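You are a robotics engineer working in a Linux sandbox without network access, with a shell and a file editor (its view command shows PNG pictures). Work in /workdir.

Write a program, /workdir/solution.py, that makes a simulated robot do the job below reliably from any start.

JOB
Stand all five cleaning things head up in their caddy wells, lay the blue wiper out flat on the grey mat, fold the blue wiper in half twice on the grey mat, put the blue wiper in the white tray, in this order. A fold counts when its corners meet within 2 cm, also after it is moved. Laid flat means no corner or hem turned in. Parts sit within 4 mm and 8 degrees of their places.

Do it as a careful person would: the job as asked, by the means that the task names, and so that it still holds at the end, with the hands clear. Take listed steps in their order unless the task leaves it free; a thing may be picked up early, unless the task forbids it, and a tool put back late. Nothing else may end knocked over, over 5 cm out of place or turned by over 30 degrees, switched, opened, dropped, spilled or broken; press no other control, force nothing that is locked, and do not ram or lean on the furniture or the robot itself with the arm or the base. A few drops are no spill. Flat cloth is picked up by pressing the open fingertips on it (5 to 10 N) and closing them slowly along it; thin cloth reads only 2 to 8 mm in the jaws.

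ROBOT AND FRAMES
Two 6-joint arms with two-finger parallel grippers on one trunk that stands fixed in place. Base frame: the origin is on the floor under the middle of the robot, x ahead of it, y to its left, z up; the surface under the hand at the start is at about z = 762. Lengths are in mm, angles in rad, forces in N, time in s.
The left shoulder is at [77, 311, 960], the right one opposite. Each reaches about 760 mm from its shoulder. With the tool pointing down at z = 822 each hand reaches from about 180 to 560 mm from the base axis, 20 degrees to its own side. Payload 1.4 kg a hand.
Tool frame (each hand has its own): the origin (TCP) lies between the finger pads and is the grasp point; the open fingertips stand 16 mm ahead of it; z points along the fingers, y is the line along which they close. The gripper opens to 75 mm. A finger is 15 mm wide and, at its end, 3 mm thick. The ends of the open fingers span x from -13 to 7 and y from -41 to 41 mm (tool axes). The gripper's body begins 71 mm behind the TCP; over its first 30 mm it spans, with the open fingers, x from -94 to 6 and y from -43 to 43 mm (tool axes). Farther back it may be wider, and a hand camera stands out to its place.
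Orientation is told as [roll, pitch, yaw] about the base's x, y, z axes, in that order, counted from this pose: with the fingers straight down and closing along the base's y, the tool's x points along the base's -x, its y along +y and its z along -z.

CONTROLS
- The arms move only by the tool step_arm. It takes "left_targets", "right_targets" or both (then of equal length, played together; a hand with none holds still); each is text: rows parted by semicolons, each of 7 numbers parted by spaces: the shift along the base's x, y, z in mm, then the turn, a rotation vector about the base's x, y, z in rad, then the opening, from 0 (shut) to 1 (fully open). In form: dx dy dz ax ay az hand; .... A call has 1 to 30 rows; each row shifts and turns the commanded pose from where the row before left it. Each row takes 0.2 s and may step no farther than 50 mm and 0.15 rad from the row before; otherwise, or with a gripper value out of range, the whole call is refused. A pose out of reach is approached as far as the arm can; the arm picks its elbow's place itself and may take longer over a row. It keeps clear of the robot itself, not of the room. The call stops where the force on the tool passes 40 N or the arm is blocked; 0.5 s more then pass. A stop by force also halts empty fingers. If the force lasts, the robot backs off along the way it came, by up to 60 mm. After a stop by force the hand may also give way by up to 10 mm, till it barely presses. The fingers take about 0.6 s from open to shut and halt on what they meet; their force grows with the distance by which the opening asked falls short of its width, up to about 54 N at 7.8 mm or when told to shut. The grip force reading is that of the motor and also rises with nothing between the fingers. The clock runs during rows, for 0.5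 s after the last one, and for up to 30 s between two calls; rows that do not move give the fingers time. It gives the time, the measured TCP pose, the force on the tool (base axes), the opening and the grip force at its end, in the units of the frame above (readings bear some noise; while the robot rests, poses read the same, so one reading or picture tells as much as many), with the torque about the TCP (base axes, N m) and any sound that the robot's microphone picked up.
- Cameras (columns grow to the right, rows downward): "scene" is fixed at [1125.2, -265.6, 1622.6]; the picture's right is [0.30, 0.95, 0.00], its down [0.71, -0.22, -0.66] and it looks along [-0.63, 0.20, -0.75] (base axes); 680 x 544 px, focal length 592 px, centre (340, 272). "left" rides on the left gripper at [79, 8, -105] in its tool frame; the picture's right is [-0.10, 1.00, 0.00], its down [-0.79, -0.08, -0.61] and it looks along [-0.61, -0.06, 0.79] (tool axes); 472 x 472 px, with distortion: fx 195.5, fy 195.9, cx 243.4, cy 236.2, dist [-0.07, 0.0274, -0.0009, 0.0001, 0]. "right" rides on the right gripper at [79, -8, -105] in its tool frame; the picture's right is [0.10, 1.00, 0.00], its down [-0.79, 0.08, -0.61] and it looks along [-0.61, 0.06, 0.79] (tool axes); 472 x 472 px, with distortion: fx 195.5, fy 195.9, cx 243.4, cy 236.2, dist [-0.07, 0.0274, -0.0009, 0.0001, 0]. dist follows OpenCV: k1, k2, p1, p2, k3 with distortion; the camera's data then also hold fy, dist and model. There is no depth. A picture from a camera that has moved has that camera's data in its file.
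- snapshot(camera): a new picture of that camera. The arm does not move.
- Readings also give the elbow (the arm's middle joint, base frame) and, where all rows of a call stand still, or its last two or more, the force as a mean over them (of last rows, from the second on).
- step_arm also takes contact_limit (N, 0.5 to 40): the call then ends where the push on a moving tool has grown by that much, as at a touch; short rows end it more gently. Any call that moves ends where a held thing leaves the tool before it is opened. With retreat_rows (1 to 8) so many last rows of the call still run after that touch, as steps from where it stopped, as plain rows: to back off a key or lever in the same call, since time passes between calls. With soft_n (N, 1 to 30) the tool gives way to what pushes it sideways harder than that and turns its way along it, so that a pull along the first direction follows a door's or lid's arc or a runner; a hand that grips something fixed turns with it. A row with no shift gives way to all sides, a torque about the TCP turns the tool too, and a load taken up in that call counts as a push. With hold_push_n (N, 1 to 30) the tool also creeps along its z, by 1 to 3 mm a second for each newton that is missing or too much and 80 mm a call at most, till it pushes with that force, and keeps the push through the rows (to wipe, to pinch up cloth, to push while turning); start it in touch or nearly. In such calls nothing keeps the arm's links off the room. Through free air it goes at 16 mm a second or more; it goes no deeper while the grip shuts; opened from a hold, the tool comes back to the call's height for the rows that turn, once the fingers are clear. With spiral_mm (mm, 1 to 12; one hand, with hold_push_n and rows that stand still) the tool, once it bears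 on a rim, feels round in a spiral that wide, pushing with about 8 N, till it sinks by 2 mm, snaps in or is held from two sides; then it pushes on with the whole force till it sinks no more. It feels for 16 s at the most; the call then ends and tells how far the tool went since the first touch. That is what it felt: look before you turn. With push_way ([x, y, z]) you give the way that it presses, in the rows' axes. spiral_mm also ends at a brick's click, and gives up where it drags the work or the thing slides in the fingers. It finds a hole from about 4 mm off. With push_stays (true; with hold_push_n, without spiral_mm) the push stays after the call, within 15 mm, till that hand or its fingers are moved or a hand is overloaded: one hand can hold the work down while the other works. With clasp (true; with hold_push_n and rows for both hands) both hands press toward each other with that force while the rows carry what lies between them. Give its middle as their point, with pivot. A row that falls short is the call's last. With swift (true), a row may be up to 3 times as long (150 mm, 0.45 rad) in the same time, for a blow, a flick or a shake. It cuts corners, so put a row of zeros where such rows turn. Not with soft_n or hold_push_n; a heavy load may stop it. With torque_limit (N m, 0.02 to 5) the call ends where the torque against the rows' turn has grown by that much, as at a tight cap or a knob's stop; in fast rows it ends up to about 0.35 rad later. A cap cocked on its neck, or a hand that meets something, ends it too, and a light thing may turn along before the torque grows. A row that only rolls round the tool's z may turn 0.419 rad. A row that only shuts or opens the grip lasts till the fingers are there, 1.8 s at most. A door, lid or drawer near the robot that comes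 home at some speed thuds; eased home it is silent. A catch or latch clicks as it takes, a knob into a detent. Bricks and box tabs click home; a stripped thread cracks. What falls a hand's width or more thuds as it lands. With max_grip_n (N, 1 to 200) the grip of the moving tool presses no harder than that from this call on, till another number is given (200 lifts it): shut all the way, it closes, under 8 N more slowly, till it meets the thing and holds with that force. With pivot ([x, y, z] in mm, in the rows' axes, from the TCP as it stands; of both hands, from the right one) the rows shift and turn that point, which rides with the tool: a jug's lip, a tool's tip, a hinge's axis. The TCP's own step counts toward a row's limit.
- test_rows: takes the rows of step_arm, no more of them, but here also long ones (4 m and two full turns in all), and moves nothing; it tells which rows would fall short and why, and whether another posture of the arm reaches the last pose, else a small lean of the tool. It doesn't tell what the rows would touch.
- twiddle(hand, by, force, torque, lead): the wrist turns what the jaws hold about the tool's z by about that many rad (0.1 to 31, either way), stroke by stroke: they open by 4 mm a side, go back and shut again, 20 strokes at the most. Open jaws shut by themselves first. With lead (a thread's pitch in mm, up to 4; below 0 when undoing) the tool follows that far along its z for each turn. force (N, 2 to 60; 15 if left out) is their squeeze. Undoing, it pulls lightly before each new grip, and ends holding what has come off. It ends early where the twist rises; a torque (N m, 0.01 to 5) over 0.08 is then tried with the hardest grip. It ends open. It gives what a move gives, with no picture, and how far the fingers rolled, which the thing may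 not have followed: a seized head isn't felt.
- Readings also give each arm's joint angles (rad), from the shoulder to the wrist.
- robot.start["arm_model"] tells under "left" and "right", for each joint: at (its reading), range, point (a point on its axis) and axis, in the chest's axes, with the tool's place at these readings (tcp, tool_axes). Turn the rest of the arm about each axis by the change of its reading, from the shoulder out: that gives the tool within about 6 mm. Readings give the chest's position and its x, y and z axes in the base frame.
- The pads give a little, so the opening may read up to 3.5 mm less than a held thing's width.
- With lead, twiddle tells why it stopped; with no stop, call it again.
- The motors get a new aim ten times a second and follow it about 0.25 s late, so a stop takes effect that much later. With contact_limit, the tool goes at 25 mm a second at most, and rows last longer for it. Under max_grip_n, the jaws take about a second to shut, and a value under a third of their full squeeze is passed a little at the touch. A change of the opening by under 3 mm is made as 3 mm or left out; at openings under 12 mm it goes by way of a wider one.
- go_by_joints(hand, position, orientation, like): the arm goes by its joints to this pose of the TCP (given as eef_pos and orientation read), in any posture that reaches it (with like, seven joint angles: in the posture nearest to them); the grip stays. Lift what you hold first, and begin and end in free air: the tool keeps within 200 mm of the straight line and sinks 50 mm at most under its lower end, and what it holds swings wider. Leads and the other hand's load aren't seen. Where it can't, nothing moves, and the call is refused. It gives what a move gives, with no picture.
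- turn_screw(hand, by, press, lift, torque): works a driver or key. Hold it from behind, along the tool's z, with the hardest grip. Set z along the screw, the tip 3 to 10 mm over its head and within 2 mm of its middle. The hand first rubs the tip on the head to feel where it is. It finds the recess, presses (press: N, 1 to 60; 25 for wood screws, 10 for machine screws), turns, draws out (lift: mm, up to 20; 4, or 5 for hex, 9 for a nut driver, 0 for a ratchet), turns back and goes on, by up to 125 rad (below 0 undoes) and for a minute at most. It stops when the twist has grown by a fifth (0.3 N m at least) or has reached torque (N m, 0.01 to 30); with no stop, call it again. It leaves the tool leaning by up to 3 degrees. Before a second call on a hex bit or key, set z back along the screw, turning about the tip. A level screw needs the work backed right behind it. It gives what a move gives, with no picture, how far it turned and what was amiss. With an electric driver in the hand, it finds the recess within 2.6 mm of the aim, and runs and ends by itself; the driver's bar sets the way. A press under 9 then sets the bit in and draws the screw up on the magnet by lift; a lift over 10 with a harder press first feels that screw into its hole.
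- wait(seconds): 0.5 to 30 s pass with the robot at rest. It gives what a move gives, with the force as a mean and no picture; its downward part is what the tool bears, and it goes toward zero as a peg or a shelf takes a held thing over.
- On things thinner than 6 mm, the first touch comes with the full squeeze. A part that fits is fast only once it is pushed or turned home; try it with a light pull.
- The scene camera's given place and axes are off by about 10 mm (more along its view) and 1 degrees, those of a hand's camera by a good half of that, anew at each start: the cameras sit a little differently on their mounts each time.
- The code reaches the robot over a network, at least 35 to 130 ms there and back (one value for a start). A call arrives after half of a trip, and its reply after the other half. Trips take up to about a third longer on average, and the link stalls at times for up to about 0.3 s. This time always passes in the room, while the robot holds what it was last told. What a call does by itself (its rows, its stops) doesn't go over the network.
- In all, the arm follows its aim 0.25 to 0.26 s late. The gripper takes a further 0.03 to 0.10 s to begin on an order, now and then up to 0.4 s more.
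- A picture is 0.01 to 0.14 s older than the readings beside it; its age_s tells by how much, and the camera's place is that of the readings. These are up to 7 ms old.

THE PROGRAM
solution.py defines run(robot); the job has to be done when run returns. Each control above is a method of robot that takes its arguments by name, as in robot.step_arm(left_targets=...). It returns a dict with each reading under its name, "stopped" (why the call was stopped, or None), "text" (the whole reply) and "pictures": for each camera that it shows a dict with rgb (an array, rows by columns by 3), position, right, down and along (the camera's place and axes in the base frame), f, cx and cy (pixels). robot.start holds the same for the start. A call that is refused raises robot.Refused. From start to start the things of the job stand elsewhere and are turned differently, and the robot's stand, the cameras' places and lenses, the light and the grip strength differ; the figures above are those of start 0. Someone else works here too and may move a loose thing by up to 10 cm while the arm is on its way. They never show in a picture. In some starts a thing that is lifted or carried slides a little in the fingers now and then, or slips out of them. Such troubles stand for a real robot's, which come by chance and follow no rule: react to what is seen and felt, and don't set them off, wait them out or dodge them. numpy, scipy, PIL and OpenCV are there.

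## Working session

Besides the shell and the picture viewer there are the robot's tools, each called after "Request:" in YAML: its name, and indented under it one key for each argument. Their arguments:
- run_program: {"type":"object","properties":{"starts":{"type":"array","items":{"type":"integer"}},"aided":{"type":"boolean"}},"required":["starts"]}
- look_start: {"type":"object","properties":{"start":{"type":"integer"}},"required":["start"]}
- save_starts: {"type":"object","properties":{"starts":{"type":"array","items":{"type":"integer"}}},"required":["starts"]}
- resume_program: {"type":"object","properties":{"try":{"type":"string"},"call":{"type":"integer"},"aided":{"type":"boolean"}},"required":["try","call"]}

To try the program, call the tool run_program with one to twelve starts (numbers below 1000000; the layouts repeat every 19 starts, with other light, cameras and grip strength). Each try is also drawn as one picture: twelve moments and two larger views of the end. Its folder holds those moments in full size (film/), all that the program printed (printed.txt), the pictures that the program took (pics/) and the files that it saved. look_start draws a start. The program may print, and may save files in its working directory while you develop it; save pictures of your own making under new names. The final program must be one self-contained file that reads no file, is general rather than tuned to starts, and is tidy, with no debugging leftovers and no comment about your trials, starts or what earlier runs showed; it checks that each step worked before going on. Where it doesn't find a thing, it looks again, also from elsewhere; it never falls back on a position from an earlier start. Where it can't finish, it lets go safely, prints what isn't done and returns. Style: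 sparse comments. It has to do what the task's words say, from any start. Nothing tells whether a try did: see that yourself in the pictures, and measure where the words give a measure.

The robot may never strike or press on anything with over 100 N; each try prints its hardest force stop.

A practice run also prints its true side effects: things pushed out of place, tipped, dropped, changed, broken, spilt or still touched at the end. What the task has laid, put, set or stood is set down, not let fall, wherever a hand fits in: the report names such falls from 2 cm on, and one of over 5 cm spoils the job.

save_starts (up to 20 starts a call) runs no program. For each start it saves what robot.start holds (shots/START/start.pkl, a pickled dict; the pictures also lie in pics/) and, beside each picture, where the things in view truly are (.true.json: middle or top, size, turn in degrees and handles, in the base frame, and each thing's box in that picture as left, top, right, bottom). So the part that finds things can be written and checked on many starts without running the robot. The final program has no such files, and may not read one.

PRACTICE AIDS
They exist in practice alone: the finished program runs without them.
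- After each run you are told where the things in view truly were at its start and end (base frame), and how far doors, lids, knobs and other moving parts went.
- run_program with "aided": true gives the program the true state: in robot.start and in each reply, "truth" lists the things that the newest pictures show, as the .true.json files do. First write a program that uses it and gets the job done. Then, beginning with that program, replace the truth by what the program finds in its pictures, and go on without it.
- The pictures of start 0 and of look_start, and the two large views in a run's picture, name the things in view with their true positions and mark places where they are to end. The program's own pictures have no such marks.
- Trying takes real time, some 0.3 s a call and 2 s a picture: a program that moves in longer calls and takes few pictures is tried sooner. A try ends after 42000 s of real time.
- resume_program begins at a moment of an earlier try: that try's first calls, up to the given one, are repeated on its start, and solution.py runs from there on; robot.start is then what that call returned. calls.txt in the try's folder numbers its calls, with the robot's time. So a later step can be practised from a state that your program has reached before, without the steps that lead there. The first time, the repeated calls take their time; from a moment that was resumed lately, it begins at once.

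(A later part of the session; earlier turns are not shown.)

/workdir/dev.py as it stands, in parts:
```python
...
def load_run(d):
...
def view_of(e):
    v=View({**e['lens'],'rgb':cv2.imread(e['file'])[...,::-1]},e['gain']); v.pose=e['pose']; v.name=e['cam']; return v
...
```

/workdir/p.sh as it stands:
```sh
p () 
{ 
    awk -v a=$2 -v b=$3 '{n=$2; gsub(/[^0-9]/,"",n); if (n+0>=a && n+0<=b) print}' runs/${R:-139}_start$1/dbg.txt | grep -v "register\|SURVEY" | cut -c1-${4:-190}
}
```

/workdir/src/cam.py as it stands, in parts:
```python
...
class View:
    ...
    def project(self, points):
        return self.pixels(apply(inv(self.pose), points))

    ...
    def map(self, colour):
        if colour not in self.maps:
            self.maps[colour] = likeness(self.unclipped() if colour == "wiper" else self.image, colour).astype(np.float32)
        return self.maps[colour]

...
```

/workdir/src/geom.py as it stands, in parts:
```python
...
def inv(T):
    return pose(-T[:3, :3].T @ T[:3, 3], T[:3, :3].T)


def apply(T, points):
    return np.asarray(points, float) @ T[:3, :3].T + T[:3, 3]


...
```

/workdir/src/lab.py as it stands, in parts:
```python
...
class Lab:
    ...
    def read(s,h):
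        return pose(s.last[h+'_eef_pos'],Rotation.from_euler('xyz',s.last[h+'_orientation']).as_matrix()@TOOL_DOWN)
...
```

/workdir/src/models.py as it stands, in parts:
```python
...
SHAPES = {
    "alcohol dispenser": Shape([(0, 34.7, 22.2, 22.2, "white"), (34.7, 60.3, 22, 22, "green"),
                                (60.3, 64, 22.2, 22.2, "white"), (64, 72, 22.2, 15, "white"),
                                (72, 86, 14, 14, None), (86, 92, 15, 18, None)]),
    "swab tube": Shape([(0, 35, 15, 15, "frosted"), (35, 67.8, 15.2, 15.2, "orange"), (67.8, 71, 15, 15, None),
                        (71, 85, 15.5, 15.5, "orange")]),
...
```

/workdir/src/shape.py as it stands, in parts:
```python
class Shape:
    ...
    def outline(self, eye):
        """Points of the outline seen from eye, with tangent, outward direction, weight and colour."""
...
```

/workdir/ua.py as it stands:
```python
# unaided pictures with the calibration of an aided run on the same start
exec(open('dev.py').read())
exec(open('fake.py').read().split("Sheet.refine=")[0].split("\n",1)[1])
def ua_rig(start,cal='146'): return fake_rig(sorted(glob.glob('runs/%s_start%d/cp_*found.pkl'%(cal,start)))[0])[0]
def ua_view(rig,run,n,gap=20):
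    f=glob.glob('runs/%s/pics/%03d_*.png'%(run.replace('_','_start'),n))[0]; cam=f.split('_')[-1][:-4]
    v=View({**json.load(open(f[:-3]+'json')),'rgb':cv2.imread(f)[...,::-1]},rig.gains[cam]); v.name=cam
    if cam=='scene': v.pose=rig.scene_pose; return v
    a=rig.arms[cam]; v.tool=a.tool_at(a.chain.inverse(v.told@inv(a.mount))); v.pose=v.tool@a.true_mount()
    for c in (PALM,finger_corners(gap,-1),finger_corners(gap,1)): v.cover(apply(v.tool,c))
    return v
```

Request:
run_program:
  starts: [324,328,325,322,326,327]
  aided: true

```text
start 324: the program ran to its end; ended at 2020 s after 1217 calls; force stops 0; side effects: none; picture: runs/151_start324/film.png
truly, at the start (base frame, mm): cleaning caddy middle [528.0, 207.0, 779.0], turned 106.0 degrees; alcohol dispenser middle [410.0, 150.0, 806.0], turned -85.0 degrees; swab tube middle [412.0, 240.0, 803.0], turned -127.0 degrees; flux pen middle [236.0, 288.0, 767.0], turned 164.0 degrees; board brush middle [334.0, 226.0, 776.0], turned 0.0 degrees; cleaning gel bottle middle [347.0, 129.0, 804.0], turned -113.0 degrees; blue wiper middle [314.0, -441.0, 784.0], its own corners [[269.0, -379.0, 762.0], [291.0, -492.0, 772.0], [319.0, -508.0, 761.0], [362.0, -343.0, 761.0]], 23% lying open; grey mat top [455.0, -100.0, 762.0], turned -90.0 degrees; wiper tray top [635.0, -425.0, 764.0], turned -83.0 degrees; white tray middle [635.0, -425.0, 772.0], turned -83.0 degrees
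truly, at the end (base frame, mm): cleaning caddy middle [499.0, 207.0, 779.0], turned 92.0 degrees; alcohol dispenser middle [502.0, 132.0, 814.0], turned -151.0 degrees; swab tube middle [500.0, 183.0, 810.0], turned 82.0 degrees; flux pen middle [498.0, 222.0, 827.0], turned -99.0 degrees; board brush middle [497.0, 255.0, 831.0], turned 92.0 degrees; cleaning gel bottle middle [496.0, 293.0, 810.0], turned -7.0 degrees; blue wiper middle [314.0, -441.0, 784.0], its own corners [[269.0, -379.0, 762.0], [291.0, -492.0, 772.0], [319.0, -508.0, 761.0], [362.0, -343.0, 761.0]], 23% lying open; grey mat top [455.0, -100.0, 762.0], turned -90.0 degrees; wiper tray top [635.0, -425.0, 764.0], turned -83.0 degrees; white plastic bag middle [681.0, 511.0, 788.0]; cloth pouch middle [786.0, 461.0, 780.0]
Setback: the fingers missed the board brush.
Setback: the alcohol dispenser isn't where it was seen.
Not done: standing the cleaning things in their wells; laying the blue wiper out flat; the first fold; the second fold; putting the blue wiper in the tray.

start 328: the program ran to its end; ended at 846 s after 510 calls; force stops 0; side effects: none; picture: runs/151_start328/film.png
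truly, at the start (base frame, mm): cleaning caddy middle [617.0, 362.0, 778.0], turned 118.0 degrees; alcohol dispenser middle [532.0, 199.0, 808.0], turned 84.0 degrees; swab tube middle [348.0, 454.0, 803.0], turned -98.0 degrees; flux pen middle [434.0, 408.0, 767.0], turned 12.0 degrees; board brush middle [386.0, 325.0, 776.0], turned 0.0 degrees; cleaning gel bottle middle [488.0, 324.0, 804.0], turned 19.0 degrees; blue wiper middle [406.0, -305.0, 781.0], its own corners [[349.0, -243.0, 763.0], [373.0, -376.0, 776.0], [420.0, -378.0, 782.0], [451.0, -212.0, 761.0]], 26% lying open; grey mat top [505.0, 0.0, 762.0], turned -90.0 degrees; wiper tray top [650.0, -325.0, 764.0], turned -90.0 degrees
truly, at the end (base frame, mm): cleaning caddy middle [577.0, 351.0, 778.0], turned 96.0 degrees; alcohol dispenser middle [584.0, 276.0, 812.0], turned 127.0 degrees; swab tube middle [581.0, 325.0, 810.0], turned -111.0 degrees; flux pen middle [575.0, 364.0, 826.0], turned -43.0 degrees; board brush middle [544.0, 354.0, 815.0], turned 54.0 degrees; cleaning gel bottle middle [567.0, 436.0, 810.0], turned 26.0 degrees; blue wiper middle [406.0, -305.0, 781.0], its own corners [[349.0, -243.0, 763.0], [373.0, -376.0, 776.0], [420.0, -378.0, 782.0], [451.0, -212.0, 761.0]], 26% lying open; grey mat top [505.0, 0.0, 762.0], turned -90.0 degrees; wiper tray top [650.0, -325.0, 764.0], turned -90.0 degrees
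Setback: the left arm was stopped on its way.
Stopped: not in the caddy: board brush.
Not done: standing the cleaning things in their wells; laying the blue wiper out flat; the first fold; the second fold; putting the blue wiper in the tray.

start 325: the program ran to its end; ended at 977 s after 597 calls; force stops 0; side effects: none; picture: runs/151_start325/film.png
truly, at the start (base frame, mm): cleaning caddy middle [510.0, 219.0, 779.0], turned 111.0 degrees; alcohol dispenser middle [398.0, 198.0, 806.0], turned 71.0 degrees; swab tube middle [389.0, 267.0, 803.0], turned -8.0 degrees; flux pen middle [243.0, 273.0, 777.0], turned -3.0 degrees; board brush middle [286.0, 276.0, 776.0], turned 0.0 degrees; cleaning gel bottle middle [275.0, 395.0, 804.0], turned 142.0 degrees; blue wiper middle [301.0, -392.0, 778.0], its own corners [[234.0, -342.0, 761.0], [266.0, -470.0, 788.0], [317.0, -462.0, 772.0], [351.0, -276.0, 761.0]], 30% lying open; grey mat top [405.0, -50.0, 762.0], turned -90.0 degrees; wiper tray top [571.0, -380.0, 764.0], turned -95.0 degrees; white tray middle [571.0, -380.0, 772.0], turned -95.0 degrees; white plastic bag middle [631.0, 561.0, 788.0]
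truly, at the end (base frame, mm): cleaning caddy middle [496.0, 215.0, 779.0], turned 119.0 degrees; alcohol dispenser middle [533.0, 151.0, 814.0], turned 129.0 degrees; swab tube middle [507.0, 194.0, 810.0], turned -24.0 degrees; flux pen middle [489.0, 229.0, 827.0], turned 71.0 degrees; board brush middle [473.0, 259.0, 831.0], turned 119.0 degrees; cleaning gel bottle middle [455.0, 291.0, 810.0], turned -119.0 degrees; blue wiper middle [301.0, -392.0, 778.0], its own corners [[234.0, -342.0, 761.0], [266.0, -470.0, 788.0], [317.0, -462.0, 772.0], [351.0, -276.0, 761.0]], 30% lying open; grey mat top [405.0, -50.0, 762.0], turned -90.0 degrees; wiper tray top [571.0, -380.0, 764.0], turned -95.0 degrees; white plastic bag middle [631.0, 561.0, 788.0]; cloth pouch middle [736.0, 511.0, 780.0]; white tray middle [571.0, -380.0, 772.0], turned -95.0 degrees
Not done: standing the cleaning things in their wells; laying the blue wiper out flat; the first fold; the second fold; putting the blue wiper in the tray.

start 322: the program ran to its end; ended at 1298 s after 798 calls; force stops 0; side effects: none; picture: runs/151_start322/film.png
truly, at the start (base frame, mm): cleaning caddy middle [602.0, 142.0, 778.0], turned 5.0 degrees; alcohol dispenser middle [447.0, 157.0, 806.0], turned -103.0 degrees; swab tube middle [250.0, 204.0, 803.0], turned 105.0 degrees; flux pen middle [294.0, 232.0, 777.0], turned 0.0 degrees; board brush middle [336.0, 226.0, 776.0], turned 0.0 degrees; cleaning gel bottle middle [555.0, 218.0, 804.0], turned -17.0 degrees; blue wiper middle [324.0, -412.0, 777.0], its own corners [[278.0, -359.0, 761.0], [263.0, -479.0, 793.0], [315.0, -481.0, 766.0], [412.0, -351.0, 761.0]], 29% lying open; grey mat top [455.0, -100.0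, 762.0], turned -90.0 degrees; wiper tray top [618.0, -421.0, 764.0], turned -95.0 degrees; white tray middle [618.0, -421.0, 772.0], turned -95.0 degrees; white plastic bag middle [681.0, 511.0, 788.0]
truly, at the end (base frame, mm): cleaning caddy middle [592.0, 142.0, 778.0], turned 5.0 degrees; alcohol dispenser middle [516.0, 135.0, 812.0], turned -51.0 degrees; swab tube middle [567.0, 139.0, 809.0], turned -164.0 degrees; flux pen middle [606.0, 142.0, 826.0], turned 48.0 degrees; board brush middle [639.0, 147.0, 830.0], turned 5.0 degrees; cleaning gel bottle middle [677.0, 150.0, 810.0], turned 32.0 degrees; blue wiper middle [324.0, -412.0, 777.0], its own corners [[278.0, -359.0, 761.0], [263.0, -479.0, 793.0], [315.0, -481.0, 766.0], [412.0, -351.0, 761.0]], 29% lying open; grey mat top [455.0, -100.0, 762.0], turned -90.0 degrees; wiper tray top [618.0, -421.0, 764.0], turned -95.0 degrees; white plastic bag middle [681.0, 511.0, 788.0]; cloth pouch middle [786.0, 461.0, 780.0]; white tray middle [618.0, -421.0, 772.0], turned -95.0 degrees
Setback: the hand can't bring the swab tube to its place.
Not done: standing the cleaning things in their wells; laying the blue wiper out flat; the first fold; the second fold; putting the blue wiper in the tray.

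start 326: the program ran to its end; ended at 996 s after 607 calls; force stops 0; side effects: none; picture: runs/151_start326/film.png
truly, at the start (base frame, mm): cleaning caddy middle [514.0, 508.0, 778.0], turned 103.0 degrees; alcohol dispenser middle [524.0, 282.0, 806.0], turned -141.0 degrees; swab tube middle [414.0, 513.0, 803.0], turned -1.0 degrees; flux pen middle [347.0, 408.0, 767.0], turned 15.0 degrees; board brush middle [293.0, 379.0, 776.0], turned 3.0 degrees; cleaning gel bottle middle [409.0, 344.0, 804.0], turned 85.0 degrees; blue wiper middle [289.0, -260.0, 779.0], its own corners [[230.0, -208.0, 761.0], [260.0, -343.0, 761.0], [331.0, -325.0, 774.0], [337.0, -153.0, 761.0]], 27% lying open; grey mat top [405.0, 50.0, 762.0], turned -90.0 degrees; wiper tray top [628.0, -277.0, 764.0], turned -88.0 degrees
truly, at the end (base frame, mm): cleaning caddy middle [502.0, 500.0, 778.0], turned 109.0 degrees; alcohol dispenser middle [528.0, 429.0, 812.0], turned -165.0 degrees; swab tube middle [509.0, 478.0, 809.0], turned 45.0 degrees; flux pen middle [497.0, 513.0, 826.0], turned 108.0 degrees; board brush middle [486.0, 545.0, 830.0], turned 110.0 degrees; cleaning gel bottle middle [474.0, 581.0, 810.0], turned -123.0 degrees; blue wiper middle [289.0, -260.0, 779.0], its own corners [[230.0, -208.0, 761.0], [260.0, -343.0, 761.0], [331.0, -325.0, 774.0], [337.0, -153.0, 761.0]], 27% lying open; grey mat top [405.0, 50.0, 762.0], turned -90.0 degrees; wiper tray top [628.0, -277.0, 764.0], turned -88.0 degrees; white plastic bag middle [631.0, 660.0, 788.0]; cloth pouch middle [736.0, 611.0, 780.0]; bench wiper middle [849.0, 201.0, 763.0], its own corners [[1036.0, 56.0, 763.0], [993.0, 377.0, 765.0], [673.0, 340.0, 763.0],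 [715.0, 20.0, 764.0]], 100% lying open
Not done: standing the cleaning things in their wells; laying the blue wiper out flat; the first fold; the second fold; putting the blue wiper in the tray.

start 327: the program ran to its end; ended at 1087 s after 645 calls; force stops 0; side effects: none; picture: runs/151_start327/film.png
truly, at the start (base frame, mm): cleaning caddy middle [582.0, 373.0, 778.0], turned -88.0 degrees; alcohol dispenser middle [486.0, 301.0, 806.0], turned -71.0 degrees; swab tube middle [471.0, 513.0, 803.0], turned -132.0 degrees; flux pen middle [312.0, 366.0, 767.0], turned -5.0 degrees; board brush middle [386.0, 375.0, 776.0], turned 0.0 degrees; cleaning gel bottle middle [721.0, 378.0, 804.0], turned -149.0 degrees; blue wiper middle [402.0, -250.0, 780.0], its own corners [[353.0, -205.0, 762.0], [352.0, -314.0, 782.0], [437.0, -320.0, 772.0], [475.0, -178.0, 761.0]], 25% lying open; grey mat top [505.0, 50.0, 762.0], turned -90.0 degrees; wiper tray top [668.0, -267.0, 764.0], turned -86.0 degrees
truly, at the end (base frame, mm): cleaning caddy middle [547.0, 368.0, 778.0], turned -74.0 degrees; alcohol dispenser middle [525.0, 440.0, 812.0], turned 2.0 degrees; swab tube middle [541.0, 391.0, 809.0], turned 34.0 degrees; flux pen middle [551.0, 354.0, 826.0], turned 89.0 degrees; board brush middle [560.0, 322.0, 830.0], turned 106.0 degrees; cleaning gel bottle middle [572.0, 285.0, 810.0], turned -149.0 degrees; blue wiper middle [402.0, -250.0, 780.0], its own corners [[353.0, -205.0, 762.0], [352.0, -314.0, 782.0], [437.0, -320.0, 772.0], [475.0, -178.0, 761.0]], 25% lying open; grey mat top [505.0, 50.0, 762.0], turned -90.0 degrees; wiper tray top [668.0, -267.0, 764.0], turned -86.0 degrees; white plastic bag middle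 [731.0, 660.0, 788.0]
Not done: standing the cleaning things in their wells; laying the blue wiper out flat; the first fold; the second fold; putting the blue wiper in the tray.
```

```bash
cd /workdir && cat > t_55.py <<'EOF'
import glob,re,collections,sys
tot=collections.defaultdict(list)
for f in sorted(glob.glob('/workdir/runs/%s_*/dbg.txt'%sys.argv[1])):
    A=collections.defaultdict(lambda:collections.defaultdict(str))
    for m in re.finditer(r'TRIAL (\w+) (\w) (\d)',open(f).read()): A[m[1][:3]][m[2]]+=m[3]; tot[m[1][:3],m[2]].append(int(m[3]))
    print(f.split('start')[1][:3],' | '.join(n+' '+' '.join(v+A[n][v] for v in sorted(A[n])) for n in ('pen','bru')))
print(' '.join('%s%s %d/%d'%(*k,sum(v),len(v)) for k,v in sorted(tot.items())))
EOF
python3 t_55.py 151; grep -h "TRIAL.* [BD] " runs/151_start32[48]/dbg.txt | grep "pen\|brush" | cut -d' ' -f4- | paste - - - | head -24; grep -h "TROUBLE\|stopped\|NOTE slid" runs/151_*/dbg.txt | cut -c1-150
```

```text
322 pen A0000 B1000 C1010 D1101 | bru A0000 B0000 C0000 D0000
324 pen A11111111 B11111111 C11111111 D11111111 | bru A000010111100 B000010111100 C000011111111 D100011111001
325 pen A1111 B1111 C1111 D1111 | bru A1011 B1011 C1011 D1011
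326 pen A1111 B1111 C1111 D1111 | bru A1111 B1111 C1111 D1111
327 pen A1111 B1111 C1111 D1111 | bru A0011 B0011 C0011 D1010
328 pen A0100 B0111 C0110 D1111 | bru 
botA 4/6 botB 5/6 botC 4/6 botD 5/6 bruA 14/28 bruB 14/28 bruC 17/28 bruD 16/28 disA 6/6 disB 6/6 disC 6/6 disD 6/6 penA 21/28 penB 24/28 penC 24/28 penD 27/28 tubA 5/6 tubB 6/6 tubC 7/7 tubD 6/6
dispenser D 1 1.6 -6.8 5.8 -12.8	dispenser B 1 4.3 -8.7 6.8 -12.2	pen B 1 3.1 -5.1 2.6 -10.9
pen D 1 2.4 -5.7 2.8 -10.2	pen B 1 1.9 -4.9 0.9 -9.9	pen D 1 1.5 -6.5 1.4 -10.5
pen D 1 0.3 -1.5 4.3 -9.7	pen B 1 1.5 -0.9 4.2 -12.0	pen B 1 0.7 -0.5 4.5 -13.1
pen D 1 0.6 -0.5 4.4 -11.1	brush B 0 -1.1 2.0 1.4 0.6	brush D 1 -0.7 1.9 5.7 -8.1
brush D 0 -1.3 2.7 1.4 0.8	brush B 0 -1.5 2.2 1.3 0.6	brush D 0 -1.0 2.1 1.0 0.4
brush B 0 -0.2 1.9 -1.4 0.7	brush D 0 -0.4 1.7 0.6 0.3	brush B 0 -0.5 1.6 -0.7 0.3
brush B 1 6.8 -5.7 4.8 -11.5	brush D 1 6.1 -5.9 4.8 -12.1	brush D 1 0.3 1.4 2.2 -9.7
brush B 0 -0.2 3.2 -1.1 0.8	brush B 1 4.7 -3.2 2.9 -12.2	brush D 1 5.6 -2.2 5.6 -12.9
brush B 1 5.5 -1.9 4.5 -13.1	brush D 1 5.9 -2.6 4.4 -12.2	brush B 1 1.2 0.2 3.3 -11.1
brush D 1 -0.1 1.2 5.4 -9.8	brush B 1 0.7 0.1 2.7 -11.5	brush D 0 1.4 2.6 3.6 0.9
brush B 0 0.6 1.1 -0.9 0.6	brush D 0 -0.4 1.7 0.2 1.0	brush D 1 -0.7 2.3 4.8 -10.2
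brush B 0 -1.0 3.1 2.8 0.5	pen D 1 -0.5 -3.7 -0.5 -8.3	pen B 1 0.2 -4.6 -0.3 -10.2
pen B 1 1.1 -2.8 0.3 -7.5	pen D 1 -0.3 -5.2 -0.3 -10.0	pen B 1 -0.7 -5.9 -1.0 -9.4
pen D 1 -0.2 -4.7 -0.1 -9.0	pen D 1 1.9 -6.9 3.1 -12.2	pen B 1 2.9 -5.8 3.7 -12.1
dispenser B 1 1.5 -6.9 11.3 -16.3	dispenser D 1 2.3 -7.5 10.2 -16.0	pen B 0 -0.4 1.5 -1.6 -0.1
pen D 1 0.1 1.7 6.7 -15.5	pen D 1 -0.5 1.8 6.3 -15.0	pen B 1 -1.0 2.4 6.3 -12.4
pen D 1 2.0 1.7 6.0 -12.2	pen B 1 0.8 2.5 6.9 -12.3	pen D 1 -1.6 2.6 7.7 -11.9
pen B 1 -1.3 3.1 7.9 -11.5		
[1051 #629] NOTE slid [17.  7.  5.] [17.  7.  6.]
[1051 #629] TROUBLE the hand can't bring the swab tube to its place l reach -0.71 1/2 j2 beam 261 room -32 caddy apart 475
[1210 #745] NOTE slid [ 17.   3. -24.] [0. 0. 0.]
[1228 #757] NOTE slid [ 18.   3. -24.] [0. 0. 0.]
[1246 #767] NOTE slid [ 17.   3. -25.] [0. 0. 0.]
[1264 #777] NOTE slid [ 16.   3. -25.] [0. 0. 0.]
[1266 #753] NOTE slid [ 0.  2. 14.] [0. 0. 0.]
[1358 #811] TROUBLE the fingers missed the board brush l reach 0.29 1/2 j3 beam 302 room -5 board brush apart 498
[1698 #1023] TROUBLE the alcohol dispenser isn't where it was seen l reach 0.28 10/11 j3 beam 241 room 35 board brush apart 465
[624 #375] NOTE slid [ 4.  5. -6.] [ 0.  0. -4.]
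[848 #506] NOTE slid [-1. 13.  4.] [-1. 13.  3.]
[361 #224] NOTE slid [ 2.  8. -1.] [ 2.  7. -1.]
[398 #248] NOTE slid [ 4. 22. -1.] [ 4. 21.  1.]
[416 #260] NOTE slid [2. 9. 1.] [1. 7. 2.]
[772 #476] stopped stopped in row 18 (left hand): the held thing left the tool; the commanded pose is now the measured one []
[772 #476] TROUBLE the left arm was stopped on its way l reach 0.13 3/25 j3 beam 180 room 15 flux pen apart 462
[839 #509] TROUBLE END not in the caddy: board brush l reach 0.15 0/8 j3 beam 189 room 140 alcohol dispenser apart 387
```

```bash
cd /workdir && grep -n "MOVE" runs/151_start322/dbg.txt | cut -c1-100; source p.sh; export R=151; for k in "MOVE board brush True" "MOVE flux pen True"; do grep -A32 "$k" runs/151_start322/dbg.txt | head -24 | cut -c1-130; done; grep "left 8\|left 7\|left 6" runs/151_start*/dbg.txt | cut -c15-220; grep -h "TRIAL.* [BD] " runs/151_start322/dbg.txt | grep "pen\|brush" | cut -d' ' -f4- | paste - - - ; sed -n 51,53p src/debug.py;  sed -n 84,89p src/debug.py
```

```text
35:[82 #60] MOVE gel bottle True cost 0.9 lean 0.9 h46 up 1
94:[292 #173] MOVE board brush False cost 6.9 lean 1.2 h56 up 1
113:[344 #205] MOVE board brush True cost 0.6 lean 0.9 h56 up 1
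211:[636 #385] MOVE flux pen False cost 4.9 lean 1.5 h49 up 0
228:[684 #417] MOVE flux pen True cost 0.8 lean 1.1 h76 up 1
326:[1010 #605] MOVE swab tube True cost 0.5 lean 0.6 h58 up 1
352:[1084 #654] MOVE alcohol dispenser True cost 0.2 lean 0.3 h37 up 1
384:[1172 #719] MOVE swab tube True cost 1.5 lean 0.6 h44 up 1
[344 #205] MOVE board brush True cost 0.6 lean 0.9 h56 up 1
[355 #207] confirm bru s0.92 f107 u0.90 [-1.6  1.4 -0.3] tilt 0/0 0.90 106/116
[356 #209] confirm bru s0.86 f211 u0.82 [-1.1  1.4 -0.6] tilt 0/0 0.67 107/128
[362 #213] at [ 0.2 -0.2 -0.2] [-0.7 -0.2 -0.1]
[364 #214] gap 1.1999999999999993
[368 #217] sight0 bru s0.96 f53 u0.00 [-1.8 -0.8  0.1] tilt 1/1 [-1.5  0.4  0.1] due 56
[368 #217] caddy cad s0.91 f122 u1.00 [-1.1 -0.8 -1.3] tilt 0/0 [-2.8 -2.   0.9]
[369 #219] sight0 bru s0.95 f53 u0.00 [-0.9  0.3 -0.4] tilt 0/0 [-0.2 -0.  -0.3] due 56
[369 #219] caddy cad s0.90 f131 u1.00 [-0.1  0.3 -2.1] tilt 0/0 [ 1.1  1.1 -0.8]
[375 #223] rim [ 4.2 -1.2  1.3] way [0.6 0.8 0. ] 0.7 ease 7.0 angle 0.24
[380 #226] in [9.2 1.5 1. ] [ 2.2 -0.2  3.1]
[380 #226] TRIAL brush B 0 6.0 5.8 8.8 1.7
[383 #229] sight0 bru s0.92 f50 u0.00 [-3.2  0.3  1.6] tilt 2/2 [ 0.8  0.  -3.3] due 55
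[383 #229] caddy cad s0.90 f139 u1.00 [-0.2  0.2 -1.9] tilt 0/0 [-0.1 -0.   0.2]
[391 #233] rim [ 1.8 -0.9  2.9] way [0.6 0.8 0. ] 0.7 ease 7.0 angle 0.24
[395 #234] in [8.3 2.5 2.3] [ 2.2 -0.9  4.4]
[395 #234] TRIAL brush A 0
[398 #237] sight0 bru s0.89 f47 u0.00 [-3.4 -1.2  2.1] tilt 1/1 [ 0.2  0.  -0.2] due 53
[398 #237] caddy cad s0.89 f135 u1.00 [-0.1 -0.6 -1.4] tilt 0/0 [ 0.1 -0.8  0.5]
[405 #241] rim [ 1.8 -0.6  2.3] way [0.6 0.8 0. ] 0.7 ease 7.0 angle 0.24
[409 #242] in [8.4 9.1 2.4] [ 5.3 -1.6  3.7]
[409 #242] TRIAL brush C 0
[412 #245] sight0 bru s0.93 f50 u0.00 [-3.6 -1.2  0.8] tilt 1/1 [-0.1 -0.1 -0. ] due 53
[412 #245] caddy cad s0.92 f141 u1.00 [-0.3 -0.8 -1.8] tilt 0/0 [-0.2 -0.2 -0.4]
[684 #417] MOVE flux pen True cost 0.8 lean 1.1 h76 up 1
[691 #419] confirm pen s0.97 f65 u0.90 [ 0.1  1.7 -0.8] tilt 90/90 0.90 66/67
[692 #421] confirm pen s0.85 f144 u0.94 [-0.7  2.9 -2.8] tilt 90/90 0.90 99/102
[697 #425] at [-0.3  0.7  0.4] [-1.4  1.   1.1]
[699 #426] gap -0.9000000000000004
[707 #429] sight0 pen s0.94 f76 u0.00 [ 0.2  2.1 -1.8] tilt 1/2 [-0.2  0.2 -0.1] due 81
[707 #429] caddy cad s0.87 f91 u1.00 [ 1.   2.7 -0.9] tilt 0/0 [-0.1  3.1 -0.9]
[708 #431] sight0 pen s0.94 f76 u0.00 [-0.6  2.4 -1.7] tilt 0/0 [-0.1 -0.5 -0.1] due 80
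[708 #431] caddy cad s0.90 f114 u1.00 [ 0.8  2.7 -1.3] tilt 0/0 [-0.2 -0.  -0.4]
[715 #435] rim [-2.2  0.9 -0.7] way [-0.9 -0.4  0. ] -0.0 ease 8.0 angle 0.29
[722 #439] in [ -3.2  -3.9 -13.9] [ 0.6  1.  -0.7]
[722 #439] TRIAL pen D 1 -0.2 1.9 4.5 -13.1
[725 #442] sight0 pen s0.93 f75 u0.00 [-0.4  0.2 -1.3] tilt 1/1 [-0.6 -0.   0.6] due 81
[725 #442] caddy cad s0.91 f122 u1.00 [-0.2  0.9 -1.2] tilt 0/0 [-2.  -1.8  0.1]
[732 #446] rim [-1.2  0.4 -0.2] way [-0.9 -0.4  0. ] -0.0 ease 8.0 angle 0.29
[738 #447] in [ -3.7  -3.7 -15.5] [-0.5  1.6 -0.7]
[738 #447] TRIAL pen C 1
[741 #450] sight0 pen s0.91 f73 u0.00 [-0.5 -0.2 -1. ] tilt 1/1 [-0.6  0.2  0.4] due 81
[741 #450] caddy cad s0.95 f128 u1.00 [-0.4  0.3 -1.1] tilt 0/0 [-1.2 -0.6  0.1]
[748 #454] rim [-0.6  0.2 -1.2] way [-0.9 -0.4  0. ] -0.0 ease 8.0 angle 0.29
[754 #457] in [ -3.5  -2.4 -12.8] [ 0.2  2.2 -1.6]
[754 #457] TRIAL pen B 1 -0.2 1.1 4.0 -13.2
[757 #460] sight0 pen s0.95 f75 u0.00 [-0.7  0.2 -0.8] tilt 1/1 [-0.2  0.1  0.1] due 79
[757 #460] caddy cad s0.92 f125 u1.00 [ 0.4 -0.1 -0.8] tilt 0/0 [-1.2 -0.5  0.3]
322/dbg.txt:[67 #49] left 7 4 [-0.2 -0.4  0.7 -6.5 -1.4  1.3] [-24.8 -10.9   4.8] [ 0.2 -0.7  1.2] [-1. -4.  3.] [-0.5  0.4  0.1]
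324/dbg.txt:[76 #52] left 8 5 [-0.1 -0.3  0.5 -6.6  3.1  4.6] [-10.7  -8.    5.8] [ 0.  -0.7  0.8] [ 3.7  5.1 -4.6] [ 0.4 -0.2 -0.7]
325/dbg.txt:[76 #52] left 8 9 [ 0.1  0.3 -0.5  2.3  0.6 -2.7] [13.5  0.1 -2.4] [-0.  -0.7 -0.6] [ 2.8 -2.5 11.8] [-0.2  0.4  0.1]
326/dbg.txt:[76 #52] left 8 8 [ 0.2 -0.1 -0.3 -0.2  2.1 -2. ] [-1.2  7.7 -1.5] [ 0.  -0.8 -0.9] [-0.2  1.7 -0.8] [-0.3  0.1  0.5]
327/dbg.txt:[77 #52] left 8 8 [ 0.1 -0.1  0.2 -1.4  0.4  2.9] [ 0.2 -1.7 -0.9] [ 0.1 -1.  -0.8] [-4.1 -0.9  5. ] [0.1 0.6 0.2]
328/dbg.txt:[76 #52] left 8 6 [-0.1 -0.8  0.8 -6.7 -1.1  0.6] [-24.1   2.9   1.7] [ 0.1 -1.4  0.7] [-6.   4.9  6.6] [0.5 0.3 0.2]
brush B 0 6.0 5.8 8.8 1.7	brush D 0 7.4 7.1 8.8 3.1	brush B 0 6.9 5.3 8.4 1.9
brush D 0 6.8 5.4 8.8 1.4	brush D 0 4.0 5.9 3.2 2.2	brush B 0 5.1 6.7 8.5 3.2
brush B 0 6.4 7.1 8.8 3.2	brush D 0 9.1 7.4 8.9 2.9	pen D 1 -0.2 1.9 4.5 -13.1
pen B 1 -0.2 1.1 4.0 -13.2	pen D 1 -0.2 1.9 5.6 -12.4	pen B 0 -0.8 2.1 0.3 -0.3
pen B 0 -0.8 1.3 2.9 -1.0	pen D 0 -1.2 3.0 2.7 0.1	pen B 0 -0.6 2.1 -1.0 -0.0
pen D 1 -0.4 2.3 6.3 -12.0	dispenser B 1 -0.9 -2.5 -1.7 -5.1	dispenser D 1 -2.1 -3.7 -1.9 -10.0
def fixed(rig, p):
    c = np.array(next(t for t in rig.robot.start['truth'] if t['name'] == 'grey mat')['top']); c[2] = MAT_TOP
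    return apply(rig.mat.pose @ inv(pose(c)), p)
def compare(rig, tag, name, b, *more):
    t = truth(rig, name)
    if b is None: return log(tag, name, 'NONE')
    LOG[-1].setdefault('bodies', {})[name] = b.pose
    d = '' if not t else '%s tilt %.0f/%.0f' % (apply(b.pose, t['size'][2] / 2 * Z) - fixed(rig, np.array(t['centre'])), np.degrees(np.arccos(b.pose[2, 2])), t['tilt'])
    log(tag, name.split()[-1][:3], 's%.2f f%.0f u%.2f' % (b.share, b.found, b.support), d, *more)
```

```bash
cd /workdir && sed -n 24,66p src/arm.py; sed -n '/def add_sighting/,$p' src/arm.py
```

```text
    """One arm, with a model of how its true pose departs from the readings, learned from its camera."""

    # Joint offsets, base shift and turn, camera shift and turn, sag, play.
    USUAL = np.r_[np.zeros(10), np.radians(-0.6), np.zeros(7), np.radians([0.05, 0.08, 0.4, 0.21, 0.17])]
    DOUBT = np.r_[np.radians([0.5, 0.5, 0.8, 4, 3, 4]), 18, 10, 4, np.radians([0.25, 0.6, 1.2]),
                  4, 4, 9, np.radians([0.45] * 3), np.radians([0.03, 0.06, 0.2, 0.15, 0.12])]
    STIFFNESS = vec(80, 80, 80, 10, 10, 10)

    def __init__(self, start, side):
        self.side, self.sign = side, 1 if side == "left" else -1
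        self.chain = Chain(start, side)
        self.error, self.doubt = self.USUAL.copy(), np.diag(self.DOUBT ** 2)
        self.sightings, self.tips = [], []
        self.opening, self.load = 1.0, np.zeros((0, 4))
        self.take(start)
        self.command, self.adrift = self.reading, False
        self.mount = inv(self.reading) @ View(start["pictures"][side]).told
        self.calibrate()

    def take(self, reply):
        get = lambda key: np.array(reply[f"{self.side}_{key}"], float)
        self.reading = pose(get("eef_pos"), Rotation.from_euler("xyz", get("orientation")).as_matrix() @ TOOL_DOWN)
        self.joints = self.chain.inverse(self.reading)
        self.force, self.gap = get("contact_force"), float(get("finger_gap"))

    def slack(self, q, error):
        loads = self.chain.loads(q)
        slack = error[:6] + loads * np.r_[0, error[18:21], 0, 0]
        return slack + np.tanh(loads * 10) * np.r_[0, 0, 0, error[21:23], 0]

    def footing(self, error):
        return nudged(pose(self.chain.base), error[6:12]) @ pose(-self.chain.base)

    def tool_at(self, q, error=None):
        error = self.error if error is None else error
        return self.footing(error) @ self.chain.forward(q + self.slack(q, error))

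    def true_mount(self, error=None):
        return self.mount @ nudged(np.eye(4), (self.error if error is None else error)[12:18])

    def joints_for(self, T):
        q = self.chain.inverse(inv(self.footing(self.error)) @ T)
        return q - self.slack(q - self.slack(q, self.error), self.error)
    def add_sighting(self, view, q):
        noise = spread_of(0.4, 0.1)
        values, vectors = np.linalg.eigh(view.info @ np.linalg.inv(np.eye(6) + noise @ view.info))
        self.sightings.append((q, view.pose, (vectors * np.sqrt(np.maximum(values, 0))).T))

    def add_fingertips(self, view):
        """Measures the points of the open fingers where they stand against the mat."""
        for way in (-1, 1):
            point = FINGERTIP * vec(1, way, 1)
            u, v = np.round(view.pixels(apply(inv(self.true_mount()), point))).astype(int)
            patch = view.image[v - 24:v + 25, u - 22:u + 23].mean(2)
            dark = cv2.resize(patch, None, fx=4, fy=4, interpolation=cv2.INTER_CUBIC) < 0.68 * np.median(patch[:8])
            labels = ndimage.label(dark)[0]
            dark &= labels == np.bincount(labels[-1], dark[-1]).argmax()
            rows = np.flatnonzero(dark.any(1))
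            if len(rows) and 8 < rows[0] < 170 and np.median(view.map("mat")[v - 24:v + 4, u - 22:u + 23]) > 0.7:
                columns = np.nonzero(dark[rows[0]:rows[0] + 8])[1]
                if np.ptp(columns) < 32 and not dark[:rows[0] + 12, [0, -1]].any():
                    apex = (vec(columns.mean(), rows[0] - 0.5) + 0.5) / 4 - 0.5 + (u - 22, v - 24)
                    self.tips.append((point, apex, view.pixels))

    def calibrate(self):
        # In the middle of its field the grasp point is read nearly right, however the hand is tilted.
        middle = tool_pose((400, 280 * self.sign, 850))
        blank = (self.chain.inverse(middle), np.eye(4), np.zeros((6, 6)))
        q, seen, roots = (np.array(column) for column in zip(blank, *self.sightings))
        near = lambda apex, reach: sum(norm(apex - tip[1]) < reach for tip in self.tips)
        agreeing = [tip for tip in self.tips if 2 * near(tip[1], 2) > near(tip[1], 55)]

        def misses(scaled):
            error = self.USUAL + scaled * self.DOUBT
            mount, tools = self.true_mount(error), self.tool_at(q, error)
            cameras = tools @ mount
            turn = Rotation.from_matrix(cameras[:, :3, :3] @ seen[:, :3, :3].transpose(0, 2, 1)).as_rotvec()
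            twist = np.c_[cameras[:, :3, 3] - seen[:, :3, 3], turn]
            tips = [(pixels(apply(inv(mount), point)) - apex) / 0.6 for point, apex, pixels in agreeing]
            return np.r_[(roots @ twist[..., None]).ravel(), np.ravel(tips), (tools[0] - middle)[:3, 3] / 6, scaled]

        first = (self.error - self.USUAL) / self.DOUBT
        fit = optimize.least_squares(misses, first, loss="soft_l1", f_scale=2.5, max_nfev=15)
        self.error = self.USUAL + fit.x * self.DOUBT
        self.doubt = np.linalg.inv(fit.jac.T @ fit.jac + 0.1 * np.eye(len(first))) * np.outer(self.DOUBT, self.DOUBT)
```

```bash
cd /workdir && source p.sh; export R=151; p 328 476 510 150 | grep "brush\|bru "; cat > lv.py <<'EOF'
# lv.py ncols size run_start:n,n : pictures of an aided dev run by call number
exec(open('ua.py').read())
nc,sz=int(sys.argv[1]),int(sys.argv[2]); ims=[]
for a in sys.argv[3:]:
    run,ns=a.split(':'); D=load_run('runs/'+run.replace('_','_start'))
    for r in ns.split(','):
        lo,hi=(map(int,r.split('-')) if '-' in r else (int(r),int(r)))
        for e in D['log']:
            if lo<=e['n']<=hi and 'file' in e:
                v=view_of(e); k=sz/v.height; im=cv2.resize(v.raw[...,::-1].copy(),None,fx=k,fy=k,interpolation=cv2.INTER_CUBIC)
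                for name,T in e.get('bodies',{}).items():
                    if name in SHAPES:
                        for p in v.project(apply(T,SHAPES[name].outline(apply(inv(T),v.eye))[0])): cv2.circle(im,tuple(map(int,(p+.5)*k)),1,(0,0,255),-1)
                o=(im.shape[1]-sz)//2; im=im[:sz,o:o+sz].copy(); cv2.putText(im,str(e['n']),(2,14),0,0.5,(0,255,255),1); ims.append(im)
ims+=[ims[0]*0]*(-len(ims)%nc); cv2.imwrite('v/a.png',np.vstack([np.hstack(ims[k:k+nc]) for k in range(0,len(ims),nc)]))
EOF
python3 lv.py 3 500 151_328:483-491
```

```text
[786 #491] search board brush False 0.23 0.20 22 [619. 305. 760.] 0.9999986255940823
[786 #491] search board brush True 0.41 0.58 61 [510. 384. 766.] 0.482282573814828
[786 #491] locate bru s0.41 f61 u0.58 [ 21.7   1.2 -18.1] tilt 61/37 
[786 #491] MOVE board brush True cost inf lean 0.7 h48 up 1
[813 #500] search board brush False 0.17 0.66 18 [492. 388. 774.] 0.00011867406748144876
[813 #500] search board brush True 0.40 0.53 59 [510. 385. 766.] 0.4896634004410011
[813 #500] locate bru s0.46 f79 u0.65 [ 18.    1.5 -11.4] tilt 60/37 
[813 #500] MOVE board brush True cost inf lean 0.7 h48 up 1
[839 #509] search board brush False 0.28 0.58 17 [ 287. -341.  776.] -0.004803902696196606
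[839 #509] search board brush True 0.43 0.58 63 [511. 385. 765.] 0.5075314221384866
[839 #509] locate bru s0.44 f72 u0.60 [ 18.8   1.1 -13.5] tilt 58/37 
[839 #509] LEFT ['board brush']
[839 #509] SEATS dis [1, 1, 6] t0 tub [-2, -1, 7] t5 pen [-1, 1, 6] t0 bru [-42, 33, -10] t37 bot [0, 1, 6] t0
[839 #509] TROUBLE END not in the caddy: board brush l reach 0.15 0/8 j3 beam 189 room 140 alcohol dispenser apart 387
```

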